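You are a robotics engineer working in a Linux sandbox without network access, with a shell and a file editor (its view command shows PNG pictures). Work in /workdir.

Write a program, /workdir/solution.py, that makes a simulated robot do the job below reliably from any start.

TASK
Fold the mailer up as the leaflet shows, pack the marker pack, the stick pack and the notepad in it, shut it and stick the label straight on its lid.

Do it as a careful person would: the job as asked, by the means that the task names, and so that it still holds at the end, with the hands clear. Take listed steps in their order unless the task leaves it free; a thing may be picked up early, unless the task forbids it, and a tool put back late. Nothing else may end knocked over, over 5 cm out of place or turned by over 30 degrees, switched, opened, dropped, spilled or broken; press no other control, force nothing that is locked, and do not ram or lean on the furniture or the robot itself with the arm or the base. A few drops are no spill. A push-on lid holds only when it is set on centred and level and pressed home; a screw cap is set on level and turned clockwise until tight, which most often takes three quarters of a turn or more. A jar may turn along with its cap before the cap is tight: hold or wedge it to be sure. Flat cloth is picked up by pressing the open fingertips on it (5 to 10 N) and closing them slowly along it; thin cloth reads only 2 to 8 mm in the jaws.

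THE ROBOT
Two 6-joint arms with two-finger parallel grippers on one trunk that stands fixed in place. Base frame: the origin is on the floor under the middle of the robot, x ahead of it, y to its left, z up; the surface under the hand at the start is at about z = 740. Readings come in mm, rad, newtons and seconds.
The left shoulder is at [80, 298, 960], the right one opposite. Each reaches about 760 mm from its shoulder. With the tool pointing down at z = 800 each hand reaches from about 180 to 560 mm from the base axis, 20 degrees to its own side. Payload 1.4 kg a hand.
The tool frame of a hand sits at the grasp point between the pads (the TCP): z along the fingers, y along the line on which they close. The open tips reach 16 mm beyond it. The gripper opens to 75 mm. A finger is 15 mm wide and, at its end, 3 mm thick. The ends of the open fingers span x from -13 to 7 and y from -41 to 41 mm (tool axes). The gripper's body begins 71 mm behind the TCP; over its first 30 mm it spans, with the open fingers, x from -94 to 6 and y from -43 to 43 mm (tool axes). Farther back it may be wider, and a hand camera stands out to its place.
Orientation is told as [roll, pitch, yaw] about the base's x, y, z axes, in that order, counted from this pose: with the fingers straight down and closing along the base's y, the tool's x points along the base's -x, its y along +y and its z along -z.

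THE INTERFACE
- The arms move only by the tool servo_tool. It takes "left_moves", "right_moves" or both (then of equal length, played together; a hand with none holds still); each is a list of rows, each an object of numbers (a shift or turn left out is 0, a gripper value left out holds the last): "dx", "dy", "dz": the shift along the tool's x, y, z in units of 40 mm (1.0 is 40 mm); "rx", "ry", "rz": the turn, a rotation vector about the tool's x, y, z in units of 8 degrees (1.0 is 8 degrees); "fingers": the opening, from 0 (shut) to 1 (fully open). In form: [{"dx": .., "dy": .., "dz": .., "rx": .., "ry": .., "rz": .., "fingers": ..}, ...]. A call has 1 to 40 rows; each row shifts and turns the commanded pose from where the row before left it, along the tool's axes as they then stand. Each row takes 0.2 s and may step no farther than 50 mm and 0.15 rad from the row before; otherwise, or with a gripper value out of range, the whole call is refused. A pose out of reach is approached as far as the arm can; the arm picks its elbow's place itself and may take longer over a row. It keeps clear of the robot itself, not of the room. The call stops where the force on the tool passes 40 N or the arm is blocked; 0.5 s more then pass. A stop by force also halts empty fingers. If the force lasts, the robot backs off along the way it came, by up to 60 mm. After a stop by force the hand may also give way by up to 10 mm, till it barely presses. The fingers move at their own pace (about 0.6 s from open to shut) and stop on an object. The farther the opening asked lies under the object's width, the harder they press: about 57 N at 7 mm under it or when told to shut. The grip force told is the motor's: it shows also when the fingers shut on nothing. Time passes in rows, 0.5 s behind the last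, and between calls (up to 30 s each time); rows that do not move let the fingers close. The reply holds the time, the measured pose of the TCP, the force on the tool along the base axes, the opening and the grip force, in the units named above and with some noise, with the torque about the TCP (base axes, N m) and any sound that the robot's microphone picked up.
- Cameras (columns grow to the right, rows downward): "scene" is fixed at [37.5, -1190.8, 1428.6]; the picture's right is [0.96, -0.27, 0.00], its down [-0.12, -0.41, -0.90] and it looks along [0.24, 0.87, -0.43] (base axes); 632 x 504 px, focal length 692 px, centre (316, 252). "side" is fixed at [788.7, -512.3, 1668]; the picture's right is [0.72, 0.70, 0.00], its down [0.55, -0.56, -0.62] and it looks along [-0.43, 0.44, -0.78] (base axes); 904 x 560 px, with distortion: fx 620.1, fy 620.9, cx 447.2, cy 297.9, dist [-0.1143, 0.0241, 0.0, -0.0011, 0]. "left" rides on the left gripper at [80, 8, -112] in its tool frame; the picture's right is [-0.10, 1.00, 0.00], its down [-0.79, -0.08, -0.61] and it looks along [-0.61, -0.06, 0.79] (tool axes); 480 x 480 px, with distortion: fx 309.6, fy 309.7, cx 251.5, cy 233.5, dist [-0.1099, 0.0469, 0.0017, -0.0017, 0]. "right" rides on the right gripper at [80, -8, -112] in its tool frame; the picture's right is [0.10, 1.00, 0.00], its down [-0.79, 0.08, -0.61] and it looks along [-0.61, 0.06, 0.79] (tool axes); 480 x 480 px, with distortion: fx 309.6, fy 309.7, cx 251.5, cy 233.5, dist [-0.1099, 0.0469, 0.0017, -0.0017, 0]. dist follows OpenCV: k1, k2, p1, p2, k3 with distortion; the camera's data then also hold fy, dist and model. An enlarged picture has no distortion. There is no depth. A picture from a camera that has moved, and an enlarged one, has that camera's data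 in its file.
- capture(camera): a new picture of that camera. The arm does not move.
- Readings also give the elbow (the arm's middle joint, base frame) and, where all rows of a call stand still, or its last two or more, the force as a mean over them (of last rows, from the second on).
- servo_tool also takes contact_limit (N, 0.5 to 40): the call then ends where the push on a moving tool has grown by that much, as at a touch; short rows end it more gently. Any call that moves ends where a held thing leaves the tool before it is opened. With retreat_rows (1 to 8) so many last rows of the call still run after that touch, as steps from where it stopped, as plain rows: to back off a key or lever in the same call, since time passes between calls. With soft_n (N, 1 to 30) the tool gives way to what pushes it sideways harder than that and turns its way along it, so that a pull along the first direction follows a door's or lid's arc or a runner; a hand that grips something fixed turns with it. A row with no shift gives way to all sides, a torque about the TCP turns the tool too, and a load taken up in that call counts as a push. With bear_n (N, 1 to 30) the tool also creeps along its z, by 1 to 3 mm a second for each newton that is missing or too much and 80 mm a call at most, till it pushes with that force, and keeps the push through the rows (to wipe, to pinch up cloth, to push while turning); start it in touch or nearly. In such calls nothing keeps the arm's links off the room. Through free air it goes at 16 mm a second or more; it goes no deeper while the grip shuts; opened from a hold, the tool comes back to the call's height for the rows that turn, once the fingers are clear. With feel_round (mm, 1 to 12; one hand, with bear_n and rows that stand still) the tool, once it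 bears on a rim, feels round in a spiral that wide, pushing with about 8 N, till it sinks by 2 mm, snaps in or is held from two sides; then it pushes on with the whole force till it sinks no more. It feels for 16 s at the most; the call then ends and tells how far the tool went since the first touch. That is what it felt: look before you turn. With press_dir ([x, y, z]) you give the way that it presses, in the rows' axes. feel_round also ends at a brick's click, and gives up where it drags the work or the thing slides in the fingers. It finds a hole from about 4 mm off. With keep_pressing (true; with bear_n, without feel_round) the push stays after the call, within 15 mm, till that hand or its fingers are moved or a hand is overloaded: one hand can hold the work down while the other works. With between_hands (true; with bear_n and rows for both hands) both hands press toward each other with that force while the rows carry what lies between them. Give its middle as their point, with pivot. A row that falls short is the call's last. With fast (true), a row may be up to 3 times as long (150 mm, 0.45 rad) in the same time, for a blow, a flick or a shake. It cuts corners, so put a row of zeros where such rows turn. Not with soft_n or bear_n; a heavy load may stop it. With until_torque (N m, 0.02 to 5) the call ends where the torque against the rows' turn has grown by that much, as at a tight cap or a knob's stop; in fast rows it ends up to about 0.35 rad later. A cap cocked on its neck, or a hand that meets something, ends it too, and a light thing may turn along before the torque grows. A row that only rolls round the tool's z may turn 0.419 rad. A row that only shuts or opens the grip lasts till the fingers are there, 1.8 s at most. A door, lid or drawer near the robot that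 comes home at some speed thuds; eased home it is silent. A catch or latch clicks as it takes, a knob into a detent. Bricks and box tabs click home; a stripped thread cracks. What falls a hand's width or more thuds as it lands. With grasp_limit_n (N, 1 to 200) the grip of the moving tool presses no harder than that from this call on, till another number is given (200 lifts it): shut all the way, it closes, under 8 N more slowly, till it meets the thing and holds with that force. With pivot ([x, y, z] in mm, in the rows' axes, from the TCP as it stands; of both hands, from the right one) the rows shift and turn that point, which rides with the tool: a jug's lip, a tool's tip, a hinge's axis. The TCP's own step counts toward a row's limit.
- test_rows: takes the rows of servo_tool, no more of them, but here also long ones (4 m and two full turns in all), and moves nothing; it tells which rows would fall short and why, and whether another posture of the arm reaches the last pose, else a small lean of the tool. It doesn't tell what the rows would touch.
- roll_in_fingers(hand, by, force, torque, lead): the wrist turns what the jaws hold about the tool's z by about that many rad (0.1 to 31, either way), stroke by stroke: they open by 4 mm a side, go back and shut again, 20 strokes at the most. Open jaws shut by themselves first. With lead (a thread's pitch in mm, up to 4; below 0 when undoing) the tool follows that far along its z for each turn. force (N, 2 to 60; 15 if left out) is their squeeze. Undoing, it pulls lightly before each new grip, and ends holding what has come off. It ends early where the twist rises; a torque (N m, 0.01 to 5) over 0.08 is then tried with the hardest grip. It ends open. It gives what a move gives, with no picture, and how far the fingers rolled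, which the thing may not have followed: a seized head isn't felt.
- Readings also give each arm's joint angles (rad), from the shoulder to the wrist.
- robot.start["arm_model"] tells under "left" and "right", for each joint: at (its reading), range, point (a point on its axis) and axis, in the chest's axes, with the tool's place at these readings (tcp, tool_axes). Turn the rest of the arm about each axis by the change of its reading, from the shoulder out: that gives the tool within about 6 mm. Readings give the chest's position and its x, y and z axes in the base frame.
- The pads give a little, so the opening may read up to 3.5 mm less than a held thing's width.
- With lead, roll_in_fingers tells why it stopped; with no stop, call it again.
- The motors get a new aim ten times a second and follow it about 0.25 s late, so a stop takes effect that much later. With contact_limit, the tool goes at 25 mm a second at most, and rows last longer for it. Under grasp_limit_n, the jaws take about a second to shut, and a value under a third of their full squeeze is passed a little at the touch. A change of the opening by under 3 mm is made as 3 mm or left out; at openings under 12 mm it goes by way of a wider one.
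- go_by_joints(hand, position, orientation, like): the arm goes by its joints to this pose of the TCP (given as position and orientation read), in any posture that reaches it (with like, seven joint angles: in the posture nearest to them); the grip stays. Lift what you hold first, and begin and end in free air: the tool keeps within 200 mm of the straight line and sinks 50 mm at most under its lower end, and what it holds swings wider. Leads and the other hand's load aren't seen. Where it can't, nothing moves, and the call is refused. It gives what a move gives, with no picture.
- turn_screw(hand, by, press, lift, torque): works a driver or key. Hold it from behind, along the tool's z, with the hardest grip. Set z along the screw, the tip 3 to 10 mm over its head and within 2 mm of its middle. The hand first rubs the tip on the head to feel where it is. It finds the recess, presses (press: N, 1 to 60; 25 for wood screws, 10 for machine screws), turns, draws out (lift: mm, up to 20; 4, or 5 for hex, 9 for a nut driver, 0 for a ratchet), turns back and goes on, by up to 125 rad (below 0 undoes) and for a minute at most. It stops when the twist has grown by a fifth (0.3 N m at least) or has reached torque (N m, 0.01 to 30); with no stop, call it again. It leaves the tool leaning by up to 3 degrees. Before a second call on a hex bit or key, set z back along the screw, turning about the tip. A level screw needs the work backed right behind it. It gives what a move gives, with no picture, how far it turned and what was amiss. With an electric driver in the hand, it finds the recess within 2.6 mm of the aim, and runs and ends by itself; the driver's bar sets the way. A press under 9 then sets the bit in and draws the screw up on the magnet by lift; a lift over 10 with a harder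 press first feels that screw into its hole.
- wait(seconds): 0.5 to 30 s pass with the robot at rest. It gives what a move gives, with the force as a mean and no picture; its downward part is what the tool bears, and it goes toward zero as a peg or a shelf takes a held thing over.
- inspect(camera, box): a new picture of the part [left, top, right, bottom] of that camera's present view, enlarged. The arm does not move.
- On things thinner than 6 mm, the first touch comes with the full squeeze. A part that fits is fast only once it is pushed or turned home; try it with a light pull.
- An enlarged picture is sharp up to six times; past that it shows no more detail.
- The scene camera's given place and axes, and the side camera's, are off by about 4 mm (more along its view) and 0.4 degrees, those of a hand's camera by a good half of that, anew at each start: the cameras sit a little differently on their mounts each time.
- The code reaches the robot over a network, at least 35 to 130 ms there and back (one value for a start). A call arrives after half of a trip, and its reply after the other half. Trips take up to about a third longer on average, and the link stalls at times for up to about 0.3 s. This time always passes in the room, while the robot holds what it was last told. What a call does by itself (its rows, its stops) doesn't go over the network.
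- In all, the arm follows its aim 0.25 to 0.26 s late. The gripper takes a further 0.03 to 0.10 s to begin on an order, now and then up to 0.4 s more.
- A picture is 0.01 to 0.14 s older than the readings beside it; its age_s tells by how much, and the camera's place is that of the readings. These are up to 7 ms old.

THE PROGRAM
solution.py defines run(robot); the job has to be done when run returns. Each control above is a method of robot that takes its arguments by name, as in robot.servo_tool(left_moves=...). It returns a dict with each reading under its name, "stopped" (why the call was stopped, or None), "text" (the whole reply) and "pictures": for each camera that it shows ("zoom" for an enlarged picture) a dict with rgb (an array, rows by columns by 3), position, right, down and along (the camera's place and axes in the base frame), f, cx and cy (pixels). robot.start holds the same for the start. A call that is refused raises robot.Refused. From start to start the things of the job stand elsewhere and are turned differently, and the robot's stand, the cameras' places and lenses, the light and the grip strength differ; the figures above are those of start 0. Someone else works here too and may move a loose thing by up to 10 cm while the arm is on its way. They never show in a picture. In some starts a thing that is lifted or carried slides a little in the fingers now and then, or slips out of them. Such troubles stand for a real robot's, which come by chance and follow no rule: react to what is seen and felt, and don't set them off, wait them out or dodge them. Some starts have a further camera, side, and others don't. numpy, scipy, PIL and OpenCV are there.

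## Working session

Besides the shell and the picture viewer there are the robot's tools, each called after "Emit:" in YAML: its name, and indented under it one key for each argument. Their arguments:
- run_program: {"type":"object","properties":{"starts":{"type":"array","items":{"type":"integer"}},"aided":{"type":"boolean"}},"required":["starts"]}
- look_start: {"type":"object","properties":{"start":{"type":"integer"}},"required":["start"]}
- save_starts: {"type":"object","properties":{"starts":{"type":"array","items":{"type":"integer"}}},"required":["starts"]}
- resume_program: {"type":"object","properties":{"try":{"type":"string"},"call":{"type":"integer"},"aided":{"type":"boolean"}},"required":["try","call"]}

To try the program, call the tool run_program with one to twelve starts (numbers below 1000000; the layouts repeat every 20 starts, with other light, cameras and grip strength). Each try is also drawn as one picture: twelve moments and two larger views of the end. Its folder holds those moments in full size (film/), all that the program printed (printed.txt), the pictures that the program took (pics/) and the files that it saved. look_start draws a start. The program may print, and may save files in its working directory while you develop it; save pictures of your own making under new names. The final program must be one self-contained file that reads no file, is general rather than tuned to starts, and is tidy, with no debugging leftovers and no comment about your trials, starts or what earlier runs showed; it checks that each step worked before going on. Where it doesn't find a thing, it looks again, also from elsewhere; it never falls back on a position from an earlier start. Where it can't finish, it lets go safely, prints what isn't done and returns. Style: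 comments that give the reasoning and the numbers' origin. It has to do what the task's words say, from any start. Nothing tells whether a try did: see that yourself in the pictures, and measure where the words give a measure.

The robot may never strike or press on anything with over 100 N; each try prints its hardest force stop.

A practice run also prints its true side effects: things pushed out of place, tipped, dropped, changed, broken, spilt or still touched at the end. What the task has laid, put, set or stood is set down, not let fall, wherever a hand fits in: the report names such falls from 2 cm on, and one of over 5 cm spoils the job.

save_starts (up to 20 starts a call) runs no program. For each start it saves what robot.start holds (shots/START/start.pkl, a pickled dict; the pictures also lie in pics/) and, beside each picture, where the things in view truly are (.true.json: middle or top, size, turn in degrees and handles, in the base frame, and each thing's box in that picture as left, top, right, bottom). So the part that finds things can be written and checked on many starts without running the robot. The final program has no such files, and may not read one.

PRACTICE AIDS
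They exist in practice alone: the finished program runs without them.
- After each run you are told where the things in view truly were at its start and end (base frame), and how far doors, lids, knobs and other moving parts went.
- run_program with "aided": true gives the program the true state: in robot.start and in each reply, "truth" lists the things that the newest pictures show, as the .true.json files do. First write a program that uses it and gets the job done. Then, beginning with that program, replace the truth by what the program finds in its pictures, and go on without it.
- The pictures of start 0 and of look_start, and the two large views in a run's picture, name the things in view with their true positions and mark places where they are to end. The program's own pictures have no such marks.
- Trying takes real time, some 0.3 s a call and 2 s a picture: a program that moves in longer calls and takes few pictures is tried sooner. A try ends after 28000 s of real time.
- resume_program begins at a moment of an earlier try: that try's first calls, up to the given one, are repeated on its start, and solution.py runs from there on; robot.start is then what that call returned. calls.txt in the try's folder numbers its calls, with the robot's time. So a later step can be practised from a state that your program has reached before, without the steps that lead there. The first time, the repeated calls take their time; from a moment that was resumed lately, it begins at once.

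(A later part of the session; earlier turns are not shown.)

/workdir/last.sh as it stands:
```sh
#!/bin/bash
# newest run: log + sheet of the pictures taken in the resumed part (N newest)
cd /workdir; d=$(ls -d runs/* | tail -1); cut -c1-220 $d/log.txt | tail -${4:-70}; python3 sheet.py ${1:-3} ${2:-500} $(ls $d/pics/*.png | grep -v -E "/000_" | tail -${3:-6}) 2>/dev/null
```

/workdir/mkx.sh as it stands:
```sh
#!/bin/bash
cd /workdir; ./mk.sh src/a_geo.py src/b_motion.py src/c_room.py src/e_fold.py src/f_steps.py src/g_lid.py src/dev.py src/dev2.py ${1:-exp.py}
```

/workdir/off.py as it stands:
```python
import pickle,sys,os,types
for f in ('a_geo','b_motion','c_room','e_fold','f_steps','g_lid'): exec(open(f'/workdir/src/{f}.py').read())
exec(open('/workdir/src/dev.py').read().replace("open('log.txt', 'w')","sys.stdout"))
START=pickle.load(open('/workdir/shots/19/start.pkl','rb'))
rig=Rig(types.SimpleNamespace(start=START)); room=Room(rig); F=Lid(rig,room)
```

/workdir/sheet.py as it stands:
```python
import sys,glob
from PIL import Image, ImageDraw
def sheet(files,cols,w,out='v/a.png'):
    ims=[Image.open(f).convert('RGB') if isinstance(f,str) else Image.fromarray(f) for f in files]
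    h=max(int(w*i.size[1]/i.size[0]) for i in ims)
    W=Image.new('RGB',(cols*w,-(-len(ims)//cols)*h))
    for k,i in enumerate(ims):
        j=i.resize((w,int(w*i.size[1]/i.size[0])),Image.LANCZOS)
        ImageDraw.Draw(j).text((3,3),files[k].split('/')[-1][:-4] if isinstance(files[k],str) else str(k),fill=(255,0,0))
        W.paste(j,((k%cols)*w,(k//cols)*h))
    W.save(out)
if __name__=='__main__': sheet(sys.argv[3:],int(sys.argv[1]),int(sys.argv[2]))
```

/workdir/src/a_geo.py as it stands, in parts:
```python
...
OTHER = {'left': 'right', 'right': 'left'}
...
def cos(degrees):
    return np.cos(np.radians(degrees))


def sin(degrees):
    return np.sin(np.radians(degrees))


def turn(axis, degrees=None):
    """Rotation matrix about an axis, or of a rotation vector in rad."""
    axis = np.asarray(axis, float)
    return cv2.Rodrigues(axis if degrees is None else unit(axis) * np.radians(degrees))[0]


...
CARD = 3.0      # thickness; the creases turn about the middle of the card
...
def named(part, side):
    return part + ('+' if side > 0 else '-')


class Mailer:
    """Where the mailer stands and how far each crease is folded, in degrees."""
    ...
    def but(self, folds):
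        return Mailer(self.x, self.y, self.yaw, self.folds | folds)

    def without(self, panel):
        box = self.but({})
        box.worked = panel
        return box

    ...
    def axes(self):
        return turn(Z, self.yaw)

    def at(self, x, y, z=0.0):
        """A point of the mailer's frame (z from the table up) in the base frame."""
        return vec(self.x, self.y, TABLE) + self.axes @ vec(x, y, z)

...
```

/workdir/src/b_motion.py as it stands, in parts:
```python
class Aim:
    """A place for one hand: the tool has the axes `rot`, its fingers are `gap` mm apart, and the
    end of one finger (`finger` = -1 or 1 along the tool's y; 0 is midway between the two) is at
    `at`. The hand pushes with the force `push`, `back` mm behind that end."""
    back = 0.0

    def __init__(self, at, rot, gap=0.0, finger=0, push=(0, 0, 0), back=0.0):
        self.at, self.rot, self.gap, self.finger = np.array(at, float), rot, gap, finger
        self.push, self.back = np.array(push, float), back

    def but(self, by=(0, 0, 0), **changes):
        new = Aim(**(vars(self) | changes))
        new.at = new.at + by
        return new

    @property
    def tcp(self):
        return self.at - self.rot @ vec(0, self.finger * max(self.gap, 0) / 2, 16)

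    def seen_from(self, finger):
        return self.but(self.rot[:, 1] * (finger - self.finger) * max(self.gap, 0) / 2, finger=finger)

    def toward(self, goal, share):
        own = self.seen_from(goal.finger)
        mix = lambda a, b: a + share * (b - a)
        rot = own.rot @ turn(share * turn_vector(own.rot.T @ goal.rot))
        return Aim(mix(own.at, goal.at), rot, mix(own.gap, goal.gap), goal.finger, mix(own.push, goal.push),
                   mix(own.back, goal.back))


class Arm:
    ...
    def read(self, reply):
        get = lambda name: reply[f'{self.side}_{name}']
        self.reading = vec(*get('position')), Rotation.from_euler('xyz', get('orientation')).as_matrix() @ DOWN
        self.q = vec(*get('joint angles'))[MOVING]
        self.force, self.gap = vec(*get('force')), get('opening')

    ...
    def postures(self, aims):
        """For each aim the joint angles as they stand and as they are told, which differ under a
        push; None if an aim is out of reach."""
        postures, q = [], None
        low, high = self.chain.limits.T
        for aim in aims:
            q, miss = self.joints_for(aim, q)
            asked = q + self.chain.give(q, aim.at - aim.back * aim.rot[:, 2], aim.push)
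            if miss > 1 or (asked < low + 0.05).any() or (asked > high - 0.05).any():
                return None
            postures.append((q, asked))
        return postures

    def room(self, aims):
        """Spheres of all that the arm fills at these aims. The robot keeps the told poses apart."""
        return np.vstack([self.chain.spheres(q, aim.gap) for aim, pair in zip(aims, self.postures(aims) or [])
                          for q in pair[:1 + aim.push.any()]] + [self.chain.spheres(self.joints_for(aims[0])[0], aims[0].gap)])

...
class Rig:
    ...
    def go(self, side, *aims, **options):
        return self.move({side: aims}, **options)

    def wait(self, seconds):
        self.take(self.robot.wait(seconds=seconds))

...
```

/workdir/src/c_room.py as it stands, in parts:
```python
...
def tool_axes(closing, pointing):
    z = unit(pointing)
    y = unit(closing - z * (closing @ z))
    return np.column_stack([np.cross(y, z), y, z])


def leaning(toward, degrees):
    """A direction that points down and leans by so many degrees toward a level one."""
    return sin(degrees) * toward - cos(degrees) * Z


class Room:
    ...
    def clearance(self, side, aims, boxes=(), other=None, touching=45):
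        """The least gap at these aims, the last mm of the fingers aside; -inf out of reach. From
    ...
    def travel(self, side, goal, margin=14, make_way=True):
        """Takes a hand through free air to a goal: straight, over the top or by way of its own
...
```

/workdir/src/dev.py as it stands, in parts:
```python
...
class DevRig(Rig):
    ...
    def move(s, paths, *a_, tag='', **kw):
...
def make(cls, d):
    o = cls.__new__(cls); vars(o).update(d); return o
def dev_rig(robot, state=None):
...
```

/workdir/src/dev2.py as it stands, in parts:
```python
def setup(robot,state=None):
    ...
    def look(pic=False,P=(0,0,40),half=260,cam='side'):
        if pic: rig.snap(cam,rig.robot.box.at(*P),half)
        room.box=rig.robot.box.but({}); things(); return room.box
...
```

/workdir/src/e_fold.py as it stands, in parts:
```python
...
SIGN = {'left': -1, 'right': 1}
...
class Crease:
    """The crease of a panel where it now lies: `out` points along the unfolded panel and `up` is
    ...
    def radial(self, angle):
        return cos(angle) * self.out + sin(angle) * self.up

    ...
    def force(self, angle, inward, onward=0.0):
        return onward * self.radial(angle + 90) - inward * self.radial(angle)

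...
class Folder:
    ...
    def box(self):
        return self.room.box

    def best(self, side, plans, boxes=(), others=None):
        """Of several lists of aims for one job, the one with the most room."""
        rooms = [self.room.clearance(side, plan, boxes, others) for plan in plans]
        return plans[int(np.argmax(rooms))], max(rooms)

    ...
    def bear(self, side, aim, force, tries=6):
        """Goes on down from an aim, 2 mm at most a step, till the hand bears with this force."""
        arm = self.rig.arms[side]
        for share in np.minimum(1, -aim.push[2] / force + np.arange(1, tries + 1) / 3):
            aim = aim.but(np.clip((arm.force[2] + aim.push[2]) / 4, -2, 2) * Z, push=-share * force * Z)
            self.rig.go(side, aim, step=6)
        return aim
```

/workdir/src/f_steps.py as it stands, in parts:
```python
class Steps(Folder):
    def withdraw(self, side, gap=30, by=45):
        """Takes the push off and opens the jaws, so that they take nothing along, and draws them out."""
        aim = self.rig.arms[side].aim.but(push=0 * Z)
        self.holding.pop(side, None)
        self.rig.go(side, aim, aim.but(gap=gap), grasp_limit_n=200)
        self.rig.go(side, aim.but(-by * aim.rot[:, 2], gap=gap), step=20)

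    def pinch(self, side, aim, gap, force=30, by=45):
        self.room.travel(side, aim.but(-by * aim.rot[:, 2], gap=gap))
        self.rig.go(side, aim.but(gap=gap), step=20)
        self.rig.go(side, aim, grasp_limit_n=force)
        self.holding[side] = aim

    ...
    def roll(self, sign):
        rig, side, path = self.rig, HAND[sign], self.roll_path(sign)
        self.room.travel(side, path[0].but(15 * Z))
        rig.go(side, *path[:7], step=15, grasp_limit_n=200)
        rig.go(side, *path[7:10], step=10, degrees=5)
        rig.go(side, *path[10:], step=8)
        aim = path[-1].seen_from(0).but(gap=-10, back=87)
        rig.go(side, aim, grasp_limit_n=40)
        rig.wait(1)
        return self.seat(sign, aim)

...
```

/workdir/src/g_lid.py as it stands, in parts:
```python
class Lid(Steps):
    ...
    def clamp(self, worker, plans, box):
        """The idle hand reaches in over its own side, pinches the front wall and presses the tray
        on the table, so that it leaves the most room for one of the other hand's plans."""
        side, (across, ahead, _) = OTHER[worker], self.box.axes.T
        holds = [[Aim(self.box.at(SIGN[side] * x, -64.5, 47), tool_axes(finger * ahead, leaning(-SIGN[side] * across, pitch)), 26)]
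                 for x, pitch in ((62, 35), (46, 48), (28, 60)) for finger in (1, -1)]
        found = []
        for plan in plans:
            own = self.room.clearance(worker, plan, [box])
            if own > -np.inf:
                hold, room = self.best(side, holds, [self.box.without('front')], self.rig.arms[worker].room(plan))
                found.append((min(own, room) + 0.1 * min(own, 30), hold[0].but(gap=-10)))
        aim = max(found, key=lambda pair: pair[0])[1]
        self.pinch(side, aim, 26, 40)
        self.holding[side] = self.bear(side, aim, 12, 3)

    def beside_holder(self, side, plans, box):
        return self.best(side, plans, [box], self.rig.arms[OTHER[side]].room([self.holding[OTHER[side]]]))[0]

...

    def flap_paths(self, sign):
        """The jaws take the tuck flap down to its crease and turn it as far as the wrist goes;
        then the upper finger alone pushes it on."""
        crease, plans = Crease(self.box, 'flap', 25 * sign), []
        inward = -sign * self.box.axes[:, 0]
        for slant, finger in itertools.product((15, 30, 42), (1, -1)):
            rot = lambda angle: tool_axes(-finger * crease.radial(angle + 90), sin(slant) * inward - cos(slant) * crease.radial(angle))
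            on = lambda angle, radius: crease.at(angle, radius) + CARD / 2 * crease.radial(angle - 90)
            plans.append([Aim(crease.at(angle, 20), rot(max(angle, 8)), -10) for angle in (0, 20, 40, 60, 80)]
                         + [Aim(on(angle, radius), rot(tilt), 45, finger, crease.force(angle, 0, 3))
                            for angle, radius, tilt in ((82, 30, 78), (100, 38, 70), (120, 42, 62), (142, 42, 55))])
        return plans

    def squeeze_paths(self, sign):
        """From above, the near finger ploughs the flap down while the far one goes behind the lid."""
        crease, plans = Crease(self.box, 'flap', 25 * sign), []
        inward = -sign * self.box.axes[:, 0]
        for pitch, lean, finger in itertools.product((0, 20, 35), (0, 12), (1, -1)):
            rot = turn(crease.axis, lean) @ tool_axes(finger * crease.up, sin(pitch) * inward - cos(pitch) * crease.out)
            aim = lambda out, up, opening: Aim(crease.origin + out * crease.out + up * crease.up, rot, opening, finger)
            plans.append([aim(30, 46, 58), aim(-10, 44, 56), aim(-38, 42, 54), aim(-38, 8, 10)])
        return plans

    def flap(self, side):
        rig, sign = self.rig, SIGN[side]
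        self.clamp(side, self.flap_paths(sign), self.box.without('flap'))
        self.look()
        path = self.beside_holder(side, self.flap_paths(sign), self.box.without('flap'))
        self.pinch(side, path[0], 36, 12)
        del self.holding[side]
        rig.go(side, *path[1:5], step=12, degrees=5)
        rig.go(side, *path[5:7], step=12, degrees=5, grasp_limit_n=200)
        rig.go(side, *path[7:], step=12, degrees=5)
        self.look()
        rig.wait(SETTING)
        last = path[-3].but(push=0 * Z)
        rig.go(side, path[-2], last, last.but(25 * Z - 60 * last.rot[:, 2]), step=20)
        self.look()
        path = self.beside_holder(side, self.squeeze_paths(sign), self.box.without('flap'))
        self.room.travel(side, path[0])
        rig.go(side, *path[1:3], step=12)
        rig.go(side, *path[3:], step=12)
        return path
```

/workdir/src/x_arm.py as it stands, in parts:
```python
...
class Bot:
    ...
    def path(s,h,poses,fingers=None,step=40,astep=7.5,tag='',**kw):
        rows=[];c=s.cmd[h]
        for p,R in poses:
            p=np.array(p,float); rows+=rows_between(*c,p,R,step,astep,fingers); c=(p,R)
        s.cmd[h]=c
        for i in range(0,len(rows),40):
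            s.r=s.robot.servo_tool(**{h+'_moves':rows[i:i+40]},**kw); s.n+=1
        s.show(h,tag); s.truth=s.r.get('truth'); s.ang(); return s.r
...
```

View /workdir/v/a.png

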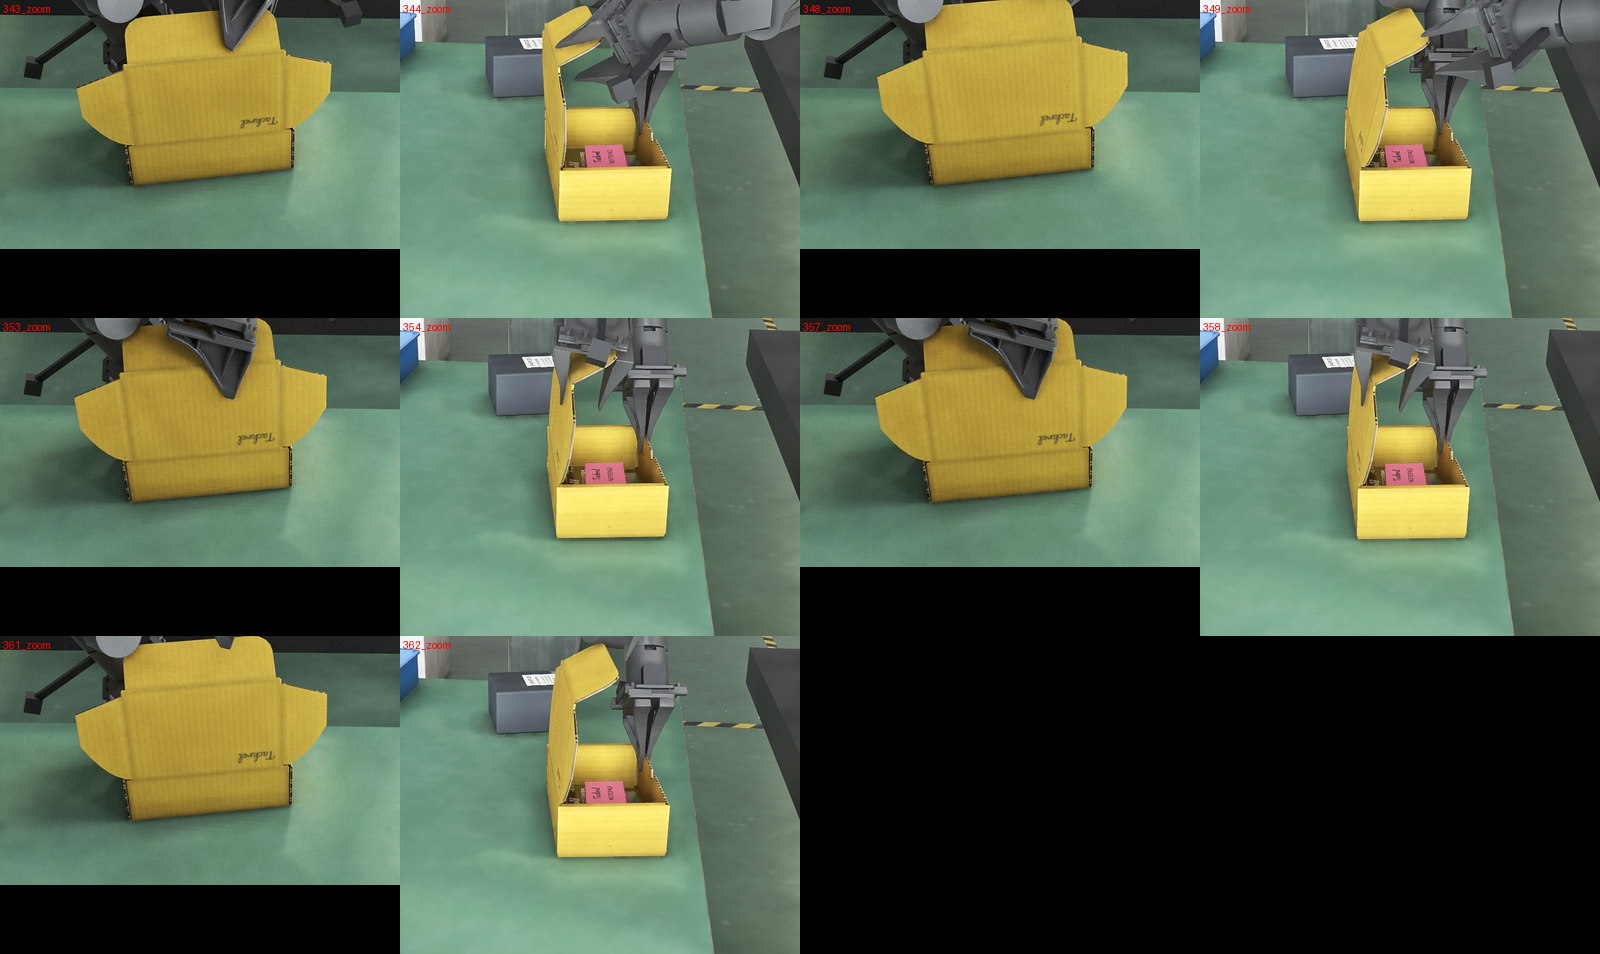

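```bash
cd /workdir && python3 - <<'E'
s=open('src/g_lid.py').read()
old=s[s.index('    def flap_paths('):s.index('    def squeeze_paths')]
s=s.replace(old,'''    def flap_paths(self, sign):
        """The jaws take the tuck flap and turn it as far as the wrist goes, with the lid leaning
        back; then the upper finger alone pushes it on."""
        inward, plans = -sign * self.box.axes[:, 0], []
        for slant, finger in itertools.product((15, 30, 42), (1, -1)):
            def aim(lid, angle, tilt, push=0):
                crease = Crease(self.box.but({'lid': lid}), 'flap', 25 * sign)
                rot = tool_axes(-finger * crease.radial(tilt + 90), sin(slant) * inward - cos(slant) * crease.radial(tilt))
                return Aim(crease.at(angle, 38) + CARD / 2 * crease.radial(angle - 90), rot, 45 if push else -10, finger,
                           crease.force(angle, 0, push))
            lid = self.box.folds['lid']
            plans.append([aim(lid, self.box.folds['flap'], 8), aim(0, 25, 25), aim(-5, 50, 50), aim(-12, 75, 75), aim(-20, 100, 100),
                          aim(-18, 104, 96, 5), aim(-12, 112, 76, 5), aim(-8, 128, 62, 5), aim(-6, 145, 55, 5)])
        return plans

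''')
s=s.replace("[self.box.without('front')], self.rig.arms[worker].room(plan))","boxes, self.rig.arms[worker].room(plan))")
s=s.replace("        found = []\n","        found, boxes = [], [self.box.but(folds).without('front') for folds in ({}, {'lid': 12, 'flap': 70})]\n")
s=s.replace("self.pinch(side, path[0], 36, 12)","self.pinch(side, path[0].seen_from(0), 36, 40)")
s=s.replace('''        rig.go(side, *path[5:7], step=12, degrees=5, grasp_limit_n=200)
''','''        rig.wait(4)
        rig.go(side, *path[5:6], step=12, degrees=5, grasp_limit_n=200)
        rig.go(side, *path[6:7], step=12, degrees=5)
''')
s=s.replace("last.but(25 * Z - 60 * last.rot[:, 2])","last.but(25 * Z), last.but(25 * Z - 60 * last.rot[:, 2])")
s=s.replace("[aim(30, 46, 58), aim(-10, 44, 56), aim(-38, 42, 54), aim(-38, 8, 10)]","[aim(34, 42, 54), aim(-10, 42, 54), aim(-36, 40, 52), aim(-36, 8, 10)]")
open('src/g_lid.py','w').write(s)
E
./mkx.sh
```

```text
built
```

Emit:
resume_program:
  try: "060_start19"
  call: 276
  aided: true

```text
start 19: the program ran to its end; ended at 587 s after 35 calls; force stops 0; side effects: wj mailer front is still touched; picture: runs/063_start19/film.png
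truly, at the start (base frame, mm): mailer middle [441.0, 41.0, 741.0], turned -94.0 degrees; marker pack middle [404.0, 420.0, 750.0], turned 45.0 degrees; mailer inside top [445.0, 41.0, 743.0], turned -94.0 degrees; stick pack middle [544.0, 448.0, 750.0], turned 0.0 degrees; notepad middle [583.0, 337.0, 749.0], turned 23.0 degrees; label middle [503.0, -336.0, 815.0], turned -74.0 degrees; mailer right front ear middle [337.0, -81.0, 741.0], turned to -0.0 degrees (shut 90.0, open 0.0); mailer front wall middle [345.0, 48.0, 741.0], turned to 0.0 degrees (shut 90.0, open 0.0); mailer right outer wall middle [432.0, -95.0, 741.0], turned to 0.0 degrees (shut 90.0, open 0.0); mailer right wall top middle [429.0, -131.0, 741.0], turned to 0.0 degrees (shut 90.0, open 0.0); mailer right inner wall middle [427.0, -166.0, 741.0], turned to 0.0 degrees (shut 90.0, open 0.0); mailer left front ear middle [355.0, 176.0, 741.0], turned to -0.0 degrees (shut 90.0, open 0.0); mailer right back ear middle [527.0, -94.0, 741.0], turned to 0.0 degrees (shut 90.0, open 0.0); mailer back wall middle [538.0, 34.0, 741.0], turned to -0.0 degrees (shut 90.0, open 0.0); mailer left outer wall middle [451.0, 177.0, 741.0], turned to 0.0 degrees (shut 90.0, open 0.0); mailer left wall top middle [453.0, 212.0, 741.0], turned to 0.0 degrees (shut 90.0, open 0.0)
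truly, at the end (base frame, mm): mailer middle [394.0, 47.0, 742.0], turned -80.0 degrees; marker pack middle [418.0, 58.0, 753.0], turned -84.0 degrees; mailer inside top [398.0, 48.0, 743.0], turned -80.0 degrees; stick pack middle [366.0, 51.0, 753.0], turned -83.0 degrees; notepad middle [389.0, 55.0, 773.0], turned -84.0 degrees; label middle [503.0, -336.0, 815.0], turned -74.0 degrees; mailer right front ear middle [376.0, -58.0, 773.0], turned to 89.6 degrees (shut 90.0, open 0.0); mailer tuck flap middle [446.0, 56.0, 950.0], turned to 53.6 degrees (shut 90.0, open 0.0); mailer front wall middle [330.0, 36.0, 774.0], turned to 89.0 degrees (shut 90.0, open 0.0); mailer right inner wall middle [410.0, -48.0, 774.0], turned to 88.2 degrees (shut 90.0, open 0.0); mailer right wall top middle [411.0, -52.0, 806.0], turned to 91.1 degrees (shut 90.0, open 0.0); mailer right outer wall middle [412.0, -55.0, 774.0], turned to 89.6 degrees (shut 90.0, open 0.0); mailer lid middle [462.0, 59.0, 869.0], turned to -5.4 degrees (shut 90.0, open 0.0); mailer back wall middle [457.0, 58.0, 774.0], turned to 90.2 degrees (shut 90.0, open 0.0); mailer left lid wing middle [442.0, 173.0, 870.0], turned to 0.8 degrees (shut 90.0, open 0.0); mailer right lid wing middle [482.0, -56.0, 870.0], turned to 0.7 degrees (shut 90.0, open 0.0)
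truly, parts that move: mailer right front ear turns from 90 (shut) to 0 (open) degrees: -0 at the start, -0 to 89.6 on the way, 89.6 at the end; mailer front wall turns from 90 (shut) to 0 (open) degrees: 0 at the start, 0 to 89.3 on the way, 89 at the end; mailer right outer wall turns from 90 (shut) to 0 (open) degrees: 0 at the start, 0 to 89.6 on the way, 89.6 at the end; mailer right wall top turns from 90 (shut) to 0 (open) degrees: 0 at the start, 0 to 91.2 on the way, 91.1 at the end; mailer right inner wall turns from 90 (shut) to 0 (open) degrees: 0 at the start, 0 to 88.2 on the way, 88.2 at the end; mailer left front ear turns from 90 (shut) to 0 (open) degrees: -0 at the start, -0 to -0 on the way, -0 at the end; mailer right back ear turns from 90 (shut) to 0 (open) degrees: 0 at the start, 0 to 89.6 on the way, 89.6 at the end; mailer back wall turns from 90 (shut) to 0 (open) degrees: -0 at the start, -0 to 90.2 on the way, 90.2 at the end
```

```bash
cd /workdir && ./last.sh 4 400 10 70 | tail -n +7
```

```text
#283 snap > 
#284 snap > 
best [4] room 25
#285  l(-55,72,262) e(0,3,-1) F(-2,-4,-2) o38    > 
#286  l(-28,73,227) e(-3,1,-2) F(-1,-1,1) o38    > 
#287  l(-27,73,226) e(-2,1,-3) F(0,3,3) o2    > lid=-3 flap=7
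#288  l(-29,74,199) e(-3,3,7) F(-2,-3,4) o2    > at=(393,47,-80,0) back=85 lid=-14 flap=98
#290  l(-29,67,199) e(-3,1,9) F(-2,-1,8) o46    > at=(394,47,-80,0) back=88 lid=-2 flap=80
#291  l(-27,59,199) e(-1,6,16) F(-2,-1,7) o46    > back=89 lid=1 flap=66
#292  l(-27,72,197) e(0,21,33) F(-3,-2,9) o46    > lid=-4 flap=63
#293 snap > 
#294 snap > 
#296  l(-68,15,230) e(-2,2,1) F(2,2,0) o45    > back=90 lid=2 flap=56
#297 snap > 
#298 snap > 
best [5] room 5
#299  l(-25,20,222) e(0,2,-2) F(-3,-4,-2) o54    > lid=-1 flap=57
#300  l(-23,31,152) e(2,9,-2) F(-1,-1,1) o51    > lid=-7 flap=54
#301  l(-25,49,157) e(0,-5,2) F(-1,-2,8) o37    > flap=46
#302 snap > 
#303 snap > 
#304  l(-24,43,157) e(1,-11,2) F(3,5,7) o37    > lid=-6 flap=48
#306 snap > 
#307 snap > 
=== saved j at call 307: [394,47,-80] front=89 back=90 lid=-6 flap=48 frontE+=90 backE+=90 outer+=90 top+=91 inner+=88 frontE-=90 backE-=90 outer-=90 top-=87 inner-=92
#308  l(-24,23,151) e(1,1,-3) F(3,5,0) o52    > lid=-5 flap=54
#309  l(-23,20,243) e(2,2,-1) F(-4,-4,-2) o55    > 
#310 snap > 
#311 snap > 
```

```bash
cd /workdir && python3 - <<'E'
s=open('src/b_motion.py').read()
s=s.replace('''    `at`. The hand pushes with the force `push`, `back` mm behind that end."""
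    back = 0.0

    def __init__(self, at, rot, gap=0.0, finger=0, push=(0, 0, 0), back=0.0):''','''    `at`. The hand pushes with the force `push`, at a point that lies `lever` from that end."""

    def __init__(self, at, rot, gap=0.0, finger=0, push=(0, 0, 0), lever=(0, 0, 0)):''')
s=s.replace("self.push, self.back = np.array(push, float), back","self.push, self.lever = np.array(push, float), np.array(lever, float)")
s=s.replace("mix(own.back, goal.back)","mix(own.lever, goal.lever)").replace("aim.at - aim.back * aim.rot[:, 2]","aim.at + aim.lever")
open('src/b_motion.py','w').write(s)
s=open('src/f_steps.py').read()
s=s.replace("back=87)","lever=-87 * path[-1].rot[:, 2])")
open('src/f_steps.py','w').write(s)
s=open('src/dev.py').read()
s=s.replace("    o = cls.__new__(cls); vars(o).update(d); return o","    if cls is Aim: d = {'lever': np.zeros(3), **{k: v for k, v in d.items() if k != 'back'}}\n    o = cls.__new__(cls); vars(o).update(d); return o")
open('src/dev.py','w').write(s)
s=open('src/g_lid.py').read()
s=s[:s.index('    def flap_paths(')]+'''    def flap_paths(self, sign):
        """The same from above for the tuck flap."""
        crease, plans = Crease(self.box, 'flap', 0), []
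        inward = -sign * self.box.axes[:, 0]
        for pitch, lean, finger in itertools.product((0, 20, 35), (0, 12), (1, -1)):
            rot = turn(crease.axis, lean) @ tool_axes(finger * crease.up, sin(pitch) * inward - cos(pitch) * crease.out)
            aim = lambda out, up, gap, push=0: Aim(crease.origin + out * crease.out + up * crease.up, rot, gap, finger,
                                                   push * crease.radial(np.degrees(np.arctan2(up, out)) + 90))
            plans.append([aim(75, -22, 16), aim(44, -20, 16), aim(43, 0, 20, 3.5), aim(38, 17, 34, 4), aim(27, 31, 48, 4.5), aim(10, 39, 54, 4.5),
                          aim(-10, 40, 54, 4.5), aim(-34, 36, 46, 2), aim(-36, 8, 10)])
        return plans

    def hold_lid(self, worker, plans, box):
        """The idle hand reaches over the flat wing on its side and pinches the lid."""
        side = OTHER[worker]
        crease = Crease(self.box, named('wing', SIGN[side]), 198)
        holds = [[Aim(crease.origin - 20 * crease.out, tool_axes(finger * crease.up, leaning(-crease.out, pitch)), 40)]
                 for pitch in (55, 68, 80) for finger in (1, -1)]
        aim = self.pair(worker, plans, box, holds, [self.box.but({'flap': flap}).without(named('wing', SIGN[side])) for flap in (0, 60, 110)])
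        self.pinch(side, aim, 40, 200, 70)

    def flap(self, side):
        rig, sign, holder = self.rig, SIGN[side], OTHER[side]
        self.hold_lid(side, self.flap_paths(sign), self.box.without('flap'))
        self.look()
        path = self.beside_holder(side, self.flap_paths(sign), self.box.without('flap'))
        self.room.travel(side, path[0])
        held = self.holding[holder]
        for part in (path[1:3], path[3:4], path[4:5], path[5:6], path[6:7], path[7:8]):
            rig.move({side: part, holder: [held.but(push=-aim.push * (1, 1, 0), lever=aim.at - held.at) for aim in part]}, step=10)
        self.look()
        self.withdraw(holder, 30, 70)
        rig.go(side, *path[8:], step=12)
        return path
'''
old=s[s.index("        found, boxes = []"):s.index("    def beside_holder")]
s=s.replace(old,'''        aim = self.pair(worker, plans, box, holds, [self.box.but({'lid': lid}).without('front') for lid in (0, 12)])
        self.pinch(side, aim, 26, 40)
        self.holding[side] = self.bear(side, aim, 12, 3)

    def pair(self, worker, plans, box, holds, boxes):
        found = []
        for plan in plans:
            own = self.room.clearance(worker, plan, [box])
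            if own > -np.inf:
                hold, room = self.best(OTHER[worker], holds, boxes, self.rig.arms[worker].room(plan))
                found.append((min(own, room) + 0.1 * min(own, 30), hold[0].but(gap=-10)))
        return max(found, key=lambda pair: pair[0])[1]

''')
open('src/g_lid.py','w').write(s)
E
./mkx.sh
```

```text
built
```

Emit:
resume_program:
  try: "060_start19"
  call: 276
  aided: true

```text
start 19: the program ran to its end; ended at 560 s after 27 calls; force stops 0; side effects: wj label feed is still touched; picture: runs/064_start19/film.png
truly, at the start (base frame, mm): mailer middle [441.0, 41.0, 741.0], turned -94.0 degrees; marker pack middle [404.0, 420.0, 750.0], turned 45.0 degrees; mailer inside top [445.0, 41.0, 743.0], turned -94.0 degrees; stick pack middle [544.0, 448.0, 750.0], turned 0.0 degrees; notepad middle [583.0, 337.0, 749.0], turned 23.0 degrees; label middle [503.0, -336.0, 815.0], turned -74.0 degrees; mailer right front ear middle [337.0, -81.0, 741.0], turned to -0.0 degrees (shut 90.0, open 0.0); mailer front wall middle [345.0, 48.0, 741.0], turned to 0.0 degrees (shut 90.0, open 0.0); mailer right outer wall middle [432.0, -95.0, 741.0], turned to 0.0 degrees (shut 90.0, open 0.0); mailer right wall top middle [429.0, -131.0, 741.0], turned to 0.0 degrees (shut 90.0, open 0.0); mailer right inner wall middle [427.0, -166.0, 741.0], turned to 0.0 degrees (shut 90.0, open 0.0); mailer left front ear middle [355.0, 176.0, 741.0], turned to -0.0 degrees (shut 90.0, open 0.0); mailer right back ear middle [527.0, -94.0, 741.0], turned to 0.0 degrees (shut 90.0, open 0.0); mailer back wall middle [538.0, 34.0, 741.0], turned to -0.0 degrees (shut 90.0, open 0.0); mailer left outer wall middle [451.0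, 177.0, 741.0], turned to 0.0 degrees (shut 90.0, open 0.0); mailer left wall top middle [453.0, 212.0, 741.0], turned to 0.0 degrees (shut 90.0, open 0.0)
truly, at the end (base frame, mm): mailer middle [415.0, 42.0, 741.0], turned -61.0 degrees; marker pack middle [432.0, 60.0, 753.0], turned -65.0 degrees; mailer inside top [418.0, 44.0, 743.0], turned -61.0 degrees; stick pack middle [384.0, 36.0, 753.0], turned -65.0 degrees; notepad middle [404.0, 48.0, 773.0], turned -66.0 degrees; label middle [503.0, -335.0, 815.0], turned -74.0 degrees; mailer right lid wing middle [521.0, -32.0, 870.0], turned to -1.4 degrees (shut 90.0, open 0.0); mailer right wall top middle [463.0, -46.0, 806.0], turned to 91.2 degrees (shut 90.0, open 0.0); mailer tuck flap middle [458.0, 66.0, 960.0], turned to 1.4 degrees (shut 90.0, open 0.0); mailer right outer wall middle [464.0, -49.0, 774.0], turned to 89.6 degrees (shut 90.0, open 0.0); mailer right inner wall middle [461.0, -42.0, 774.0], turned to 88.2 degrees (shut 90.0, open 0.0); mailer lid middle [465.0, 70.0, 869.0], turned to 3.5 degrees (shut 90.0, open 0.0); mailer front wall middle [358.0, 11.0, 774.0], turned to 89.5 degrees (shut 90.0, open 0.0); mailer back wall middle [470.0, 73.0, 774.0], turned to 91.1 degrees (shut 90.0, open 0.0); mailer left lid wing middle [409.0, 172.0, 870.0], turned to 0.8 degrees (shut 90.0, open 0.0); mailer left wall top middle [366.0, 130.0, 807.0], turned to 87.1 degrees (shut 90.0, open 0.0)
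truly, parts that move: mailer right front ear turns from 90 (shut) to 0 (open) degrees: -0 at the start, -0 to 89.6 on the way, 89.6 at the end; mailer front wall turns from 90 (shut) to 0 (open) degrees: 0 at the start, 0 to 89.5 on the way, 89.5 at the end; mailer right outer wall turns from 90 (shut) to 0 (open) degrees: 0 at the start, 0 to 89.6 on the way, 89.6 at the end; mailer right wall top turns from 90 (shut) to 0 (open) degrees: 0 at the start, 0 to 91.2 on the way, 91.2 at the end; mailer right inner wall turns from 90 (shut) to 0 (open) degrees: 0 at the start, 0 to 88.2 on the way, 88.2 at the end; mailer left front ear turns from 90 (shut) to 0 (open) degrees: -0 at the start, -0 to -0 on the way, -0 at the end; mailer right back ear turns from 90 (shut) to 0 (open) degrees: 0 at the start, 0 to 89.6 on the way, 89.6 at the end; mailer back wall turns from 90 (shut) to 0 (open) degrees: -0 at the start, -0 to 91.2 on the way, 91.1 at the end
```

```bash
cd /workdir && ./last.sh 4 400 10 70
```

```text
#277  r(149,51,150) e(4,-1,2) F(2,-1,5) o39  IK180 the right forearm leant on something, up to 16 N > at=(396,47,-76,0) front=89 back=89 lid=-1 flap=-1 frontE+=90 backE+=90 outer+=90 top+=91 inner+=88 wing+=-3 frontE-=90
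#278  r(82,36,132) e(-1,-5,-4) F(2,3,-3) o39   the right forearm leant on something, up to 19 N > at=(403,51,-70,0) lid=-2
#279  r(83,38,132) e(0,-1,-4) F(2,3,-2) o0    > at=(404,51,-69,0) wing+=-1
#280 snap > 
#281 snap > 
best [7] room 3
#282  l(-2,93,261) e(-2,-3,-4) F(5,3,3) o16    > 
#283  l(-1,64,232) e(-1,-8,-3) F(4,4,2) o19 r(84,41,129) e(1,3,-6) F(-1,-1,-2) o0    > back=90 lid=3 flap=0
#284  l(-3,45,226) e(-3,-11,-3) F(5,4,2) o34 r(85,42,130) e(2,4,-5) F(-2,-3,0) o0    > back=91 lid=8 flap=3 wing+=-3
#285  l(-2,34,215) e(-5,-9,-5) F(4,4,2) o48 r(88,40,131) e(2,4,-5) F(1,2,0) o0    > at=(402,51,-66,0) lid=11 flap=4
#286  l(0,31,198) e(-6,-4,-5) F(4,5,2) o54 r(89,36,130) e(1,2,-5) F(0,1,-1) o0    > at=(400,52,-64,0) lid=14 flap=5
#287  l(3,38,180) e(-3,5,-3) F(3,2,1) o54 r(88,33,130) e(0,-1,-6) F(1,1,-2) o0    > at=(400,52,-64,1) lid=15 wing+=-2
#288  l(7,49,158) e(0,8,-1) F(0,1,3) o46 r(90,36,130) e(0,-2,-5) F(1,4,-2) o0    > at=(395,51,-63,1) flap=4
#289 snap > 
#290 snap > 
#291  r(87,22,130) e(-1,-3,-5) F(0,0,-3) o30    > at=(404,51,-60,1) lid=16 flap=8 wing+=-1
#292  r(142,4,142) e(2,5,-5) F(-4,0,2) o30  IK180  > at=(415,43,-61,4) lid=14 flap=5
#293  l(0,62,157) e(4,8,1) F(-5,-2,-1) o9   the right forearm leant on something, up to 6 N > at=(415,43,-61,1) lid=11 flap=4
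#294 snap > 
#295 snap > 
#296  l(-2,60,155) e(1,5,0) F(4,3,0) o0   the right forearm leant on something, up to 6 N > at=(415,43,-61,2) lid=13
#298 snap > lid=12
#299 snap > 
=== saved j at call 299: [415,43,-61 t2] front=89 back=91 lid=12 flap=4 frontE+=90 backE+=90 outer+=90 top+=91 inner+=88 wing+=-1 frontE-=90 backE-=90 outer-=90 top-=87 inner-=92
#300  l(-10,34,157) e(-2,6,-2) F(1,1,-1) o46   the right forearm leant on something, up to 7 N > at=(414,42,-61,8) flap=3
#301  l(24,105,291) e(24,16,6) F(-2,-2,-1) o16  IK26 the right forearm leant on something, up to 7 N > at=(415,42,-61,0) front=90 lid=4 flap=1
#302 snap > 
#303 snap > 
```

```bash
cd /workdir && python3 sheet.py 3 520 runs/064_start19/film/0[2589]*.png runs/064_start19/film/11*.png $(ls runs/064_start19/pics/*zoom.png | tail -7 | head -1)
```

```text
(no output)
```

View /workdir/v/a.png

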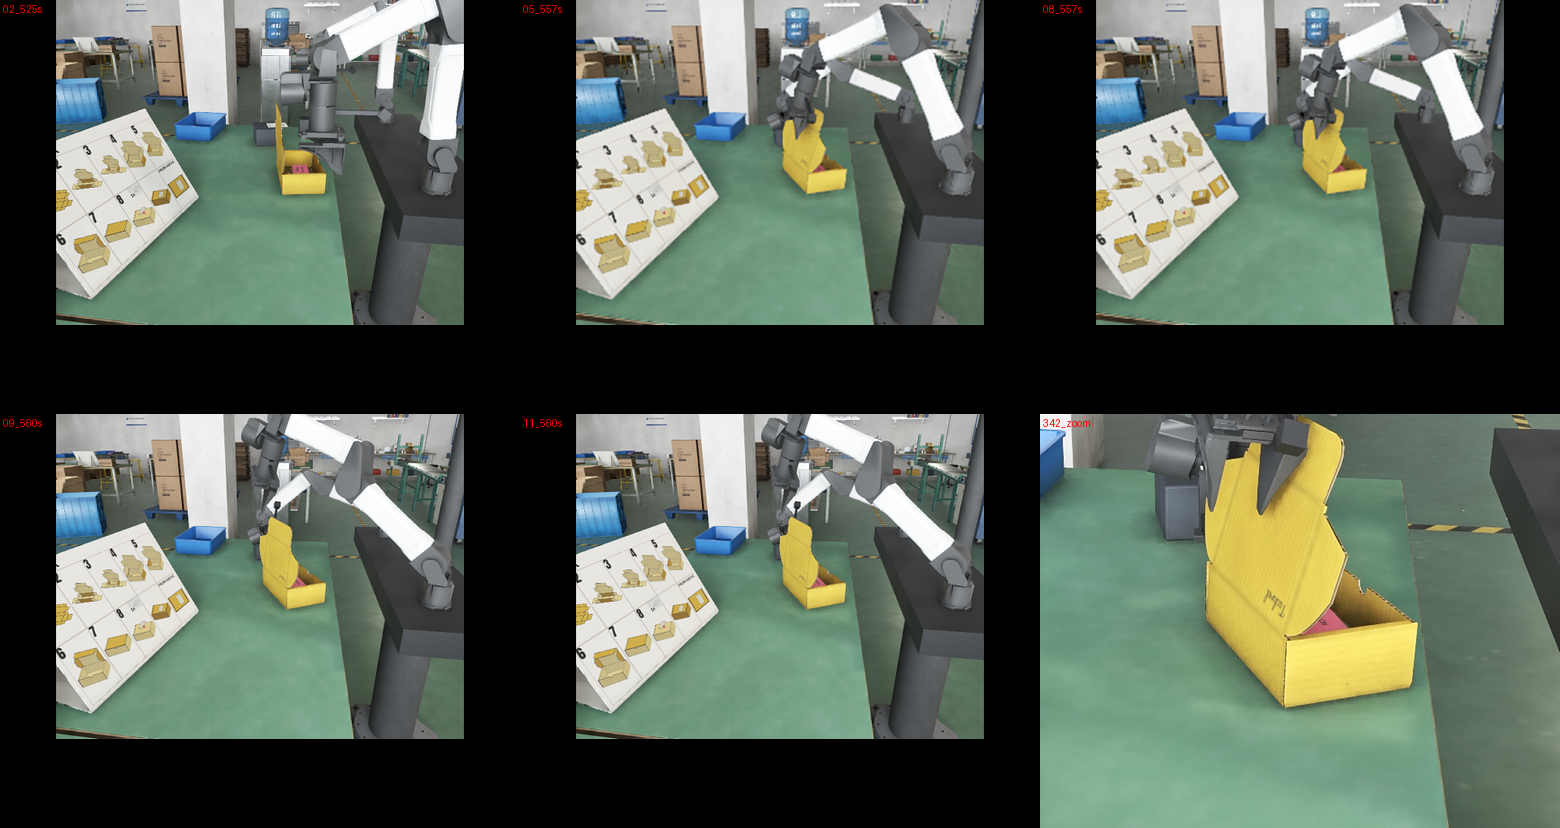

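```bash
cd /workdir && python3 - <<'E'
s=open('src/g_lid.py').read()
s=s[:s.index('    def flap_paths(')]+'''    def flap_paths(self, sign, back=55):
        """The jaws take the tuck flap and turn it level, which is as far as the wrist goes; then
        they fold it on by pushing the lid back."""
        inward, plans = -sign * self.box.axes[:, 0], []
        for (slant, x), finger in itertools.product(((15, 0), (28, 0), (28, 25), (40, 0)), (1, -1)):
            def aim(lid, angle, tilt=None):
                crease = Crease(self.box.but({'lid': lid}), 'flap', x * sign)
                tilt = angle if tilt is None else tilt
                rot = tool_axes(finger * crease.radial(tilt + 90), sin(slant) * inward - cos(slant) * crease.radial(tilt))
                return Aim(crease.at(angle, 30), rot, -10)
            lid, flap = self.box.folds['lid'], self.box.folds['flap']
            plans.append([aim(lid, flap, max(flap, 8)), aim(0, 30), aim(-5, 60), aim(-12, 92), *[aim(-lean, 84 + lean) for lean in np.linspace(25, back, 4)]])
        return plans

    def squeeze_paths(self, sign):
        """From above, the near finger ploughs the flap down while the far one goes behind the lid."""
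        crease, plans = Crease(self.box.but({'lid': 0}), 'flap', 0), []
        inward = -sign * self.box.axes[:, 0]
        for pitch, lean, finger in itertools.product((0, 20, 35), (0, 12), (1, -1)):
            rot = turn(crease.axis, lean) @ tool_axes(finger * crease.up, sin(pitch) * inward - cos(pitch) * crease.out)
            aim = lambda out, up, gap: Aim(crease.origin + out * crease.out + up * crease.up, rot, gap, finger)
            plans.append([aim(30, 36, 66), aim(0, 40, 66), aim(-16, 42, 62), aim(-36, 38, 50), aim(-36, 8, 10)])
        return plans
'''
open('src/g_lid.py','w').write(s)
E
cat > t1.py <<'E'
from off import *
TRAY={'front':89,'back':89,**{k+m:90 for k in ('front ear','back ear','outer','top','inner','wing') for m in '+-'}}
ch=lambda c:'.' if c==-np.inf else 'x' if c<0 else 'o' if c<8 else '#'
for pos in ((390,47,-80),(379,51,-90),(400,-20,-90),(365,140,-90)):
  print(pos)
  box=Mailer(*pos,TRAY); room.box=box
  for side,sg in (('left',-1),('right',1)):
    lids=[0,0,-5,-12,*-np.linspace(25,70,4)]
    print(' ',side,' '.join(''.join(ch(room.clearance(side,[a],[box.but({'lid':l}).without('flap')],touching=20)) for a,l in zip(p,lids)) for p in F.flap_paths(sg,70)))
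E
python3 t1.py
cat > exp.py <<'E'
def run(robot):
    rig,room,F,look,save=setup(robot,'060_start19/state_i'); T=rig.robot.box; L,R='left','right'
    for n in ('marker pack','stick pack','notepad'): F.packed.add(n)
    look(); side=L; sign=-1
    F.clamp(side,[p[:4] for p in F.flap_paths(sign,70)],F.box.without('flap')); look(True)
    plans=F.flap_paths(sign,70)
    path=F.best(side,plans,[],rig.arms[R].room([F.holding[R]]))[0]
    F.pinch(side,path[0],36,40); del F.holding[side]
    rig.go(side,*path[1:4],step=12,degrees=5)
    for a in path[4:]: rig.go(side,a,step=10)
    F.look(); rig.wait(8); save('j')
    rig.go(side,*path[-2:2:-1],step=12); 
    rig.go(side,path[3].but(gap=30),grasp_limit_n=200); rig.go(side,path[3].but(-60*path[3].rot[:,2],gap=30)); F.look()
E
./mkx.sh
```

```text
(390, 47, -80)
  left ...#oxxx ######## ..#oxxx. ######## ..#oxx.. #######. ..#xxxx. #######.
  right .####### ####oxxx ######## ###oxxxx ######## ###oxxxx #######o ###xxxxx
(379, 51, -90)
  left ####oxx. ######## ###oxxx. ######## ###oxxx. #######. ###xxxxx #######.
  right .####### ...#oxxx ######## ..#oxxxx ######## ..#oxxxx #######o ..#xxxxx
(400, -20, -90)
  left ..##oxxx .####### ..#oxxxx ######## .##oxxxx ######## ..#xxxxx #######o
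  right ######## ..##oxxx ######## ###oxxxx ######## ###oxxxx #######o ###xxxxx
(365, 140, -90)
  left ####.... #####... ###o.... ####.... ###o.... ####.... ###xxxx. ####....
  right .####### ...#oxxx .####### ...oxxxx .####### ...oxxxx #######o ...xxxxx
built
```

Emit:
resume_program:
  try: "060_start19"
  call: 276
  aided: true

```text
start 19: the program ran to its end; ended at 567 s after 23 calls; force stops 0; side effects: wj mailer front is still touched; picture: runs/065_start19/film.png
truly, at the start (base frame, mm): mailer middle [441.0, 41.0, 741.0], turned -94.0 degrees; marker pack middle [404.0, 420.0, 750.0], turned 45.0 degrees; mailer inside top [445.0, 41.0, 743.0], turned -94.0 degrees; stick pack middle [544.0, 448.0, 750.0], turned 0.0 degrees; notepad middle [583.0, 337.0, 749.0], turned 23.0 degrees; label middle [503.0, -336.0, 815.0], turned -74.0 degrees; mailer right front ear middle [337.0, -81.0, 741.0], turned to -0.0 degrees (shut 90.0, open 0.0); mailer front wall middle [345.0, 48.0, 741.0], turned to 0.0 degrees (shut 90.0, open 0.0); mailer right outer wall middle [432.0, -95.0, 741.0], turned to 0.0 degrees (shut 90.0, open 0.0); mailer right wall top middle [429.0, -131.0, 741.0], turned to 0.0 degrees (shut 90.0, open 0.0); mailer right inner wall middle [427.0, -166.0, 741.0], turned to 0.0 degrees (shut 90.0, open 0.0); mailer left front ear middle [355.0, 176.0, 741.0], turned to -0.0 degrees (shut 90.0, open 0.0); mailer right back ear middle [527.0, -94.0, 741.0], turned to 0.0 degrees (shut 90.0, open 0.0); mailer back wall middle [538.0, 34.0, 741.0], turned to -0.0 degrees (shut 90.0, open 0.0); mailer left outer wall middle [451.0, 177.0, 741.0], turned to 0.0 degrees (shut 90.0, open 0.0); mailer left wall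 top middle [453.0, 212.0, 741.0], turned to 0.0 degrees (shut 90.0, open 0.0)
truly, at the end (base frame, mm): mailer middle [392.0, 48.0, 742.0], turned -79.0 degrees; marker pack middle [416.0, 59.0, 753.0], turned -83.0 degrees; mailer inside top [396.0, 49.0, 743.0], turned -79.0 degrees; stick pack middle [364.0, 51.0, 754.0], turned -82.0 degrees; notepad middle [387.0, 56.0, 773.0], turned -83.0 degrees; label middle [503.0, -336.0, 815.0], turned -74.0 degrees; mailer right front ear middle [376.0, -57.0, 773.0], turned to 89.6 degrees (shut 90.0, open 0.0); mailer right wall top middle [411.0, -50.0, 806.0], turned to 91.2 degrees (shut 90.0, open 0.0); mailer right inner wall middle [410.0, -47.0, 774.0], turned to 88.2 degrees (shut 90.0, open 0.0); mailer right outer wall middle [412.0, -54.0, 774.0], turned to 89.6 degrees (shut 90.0, open 0.0); mailer front wall middle [328.0, 36.0, 774.0], turned to 88.7 degrees (shut 90.0, open 0.0); mailer tuck flap middle [487.0, 66.0, 929.0], turned to 91.1 degrees (shut 90.0, open 0.0); mailer lid middle [483.0, 66.0, 861.0], turned to -29.4 degrees (shut 90.0, open 0.0); mailer left lid wing middle [461.0, 180.0, 862.0], turned to 0.8 degrees (shut 90.0, open 0.0); mailer left wall top middle [373.0, 146.0, 807.0], turned to 87.0 degrees (shut 90.0, open 0.0); mailer back wall middle [454.0, 60.0, 774.0], turned to 90.9 degrees (shut 90.0, open 0.0)
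truly, parts that move: mailer right front ear turns from 90 (shut) to 0 (open) degrees: -0 at the start, -0 to 89.6 on the way, 89.6 at the end; mailer front wall turns from 90 (shut) to 0 (open) degrees: 0 at the start, 0 to 89.3 on the way, 88.7 at the end; mailer right outer wall turns from 90 (shut) to 0 (open) degrees: 0 at the start, 0 to 89.6 on the way, 89.6 at the end; mailer right wall top turns from 90 (shut) to 0 (open) degrees: 0 at the start, 0 to 91.2 on the way, 91.2 at the end; mailer right inner wall turns from 90 (shut) to 0 (open) degrees: 0 at the start, 0 to 88.2 on the way, 88.2 at the end; mailer left front ear turns from 90 (shut) to 0 (open) degrees: -0 at the start, -0 to -0 on the way, -0 at the end; mailer right back ear turns from 90 (shut) to 0 (open) degrees: 0 at the start, 0 to 89.6 on the way, 89.6 at the end; mailer back wall turns from 90 (shut) to 0 (open) degrees: -0 at the start, -0 to 91 on the way, 90.9 at the end
```

```bash
cd /workdir && ./last.sh 4 400 4 70 | tail -n +7
```

```text
#283 snap > 
best [3] room -19
#284  l(-21,69,260) e(0,3,-1) F(-3,-5,-2) o36    > 
#285  l(-1,70,220) e(-1,0,-1) F(-1,1,1) o36    > 
#286  l(0,71,219) e(0,1,-2) F(0,4,7) o2    > lid=-2 flap=6
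#287  l(-4,64,200) e(-4,2,6) F(-5,-1,5) o2 HANDS8   > at=(393,48,-79,0) back=86 lid=-10 flap=92
#288  l(-5,91,190) e(-3,2,7) F(-5,-3,5) o2 HANDS2   > at=(393,47,-80,0) back=85 lid=-20 flap=109
#289  l(-6,117,174) e(-3,2,9) F(-2,-4,5) o2    > at=(394,47,-80,0) lid=-34 flap=123
#290  l(-6,139,151) e(-3,2,11) F(-1,-4,5) o2    > lid=-48 flap=137
#291  l(-6,153,124) e(-2,2,13) F(2,-4,6) o2    > back=86 lid=-63 flap=152
#292 snap > 
#293 snap > 
=== saved j at call 294: [394,47,-80] front=89 back=86 lid=-64 flap=152 frontE+=90 backE+=90 outer+=90 top+=91 inner+=88 frontE-=90 backE-=90 outer-=90 top-=87 inner-=92
#295  l(-4,66,199) e(-4,3,5) F(-2,3,1) o2 HANDS8   > at=(392,48,-79,0) back=91 lid=-17 flap=96
#296  l(-6,66,200) e(-6,3,6) F(-1,0,1) o30 HANDS7   > lid=-29 flap=91
#297  l(-27,12,204) e(1,0,1) F(1,1,-2) o30    > 
#298 snap > 
#299 snap > 
```

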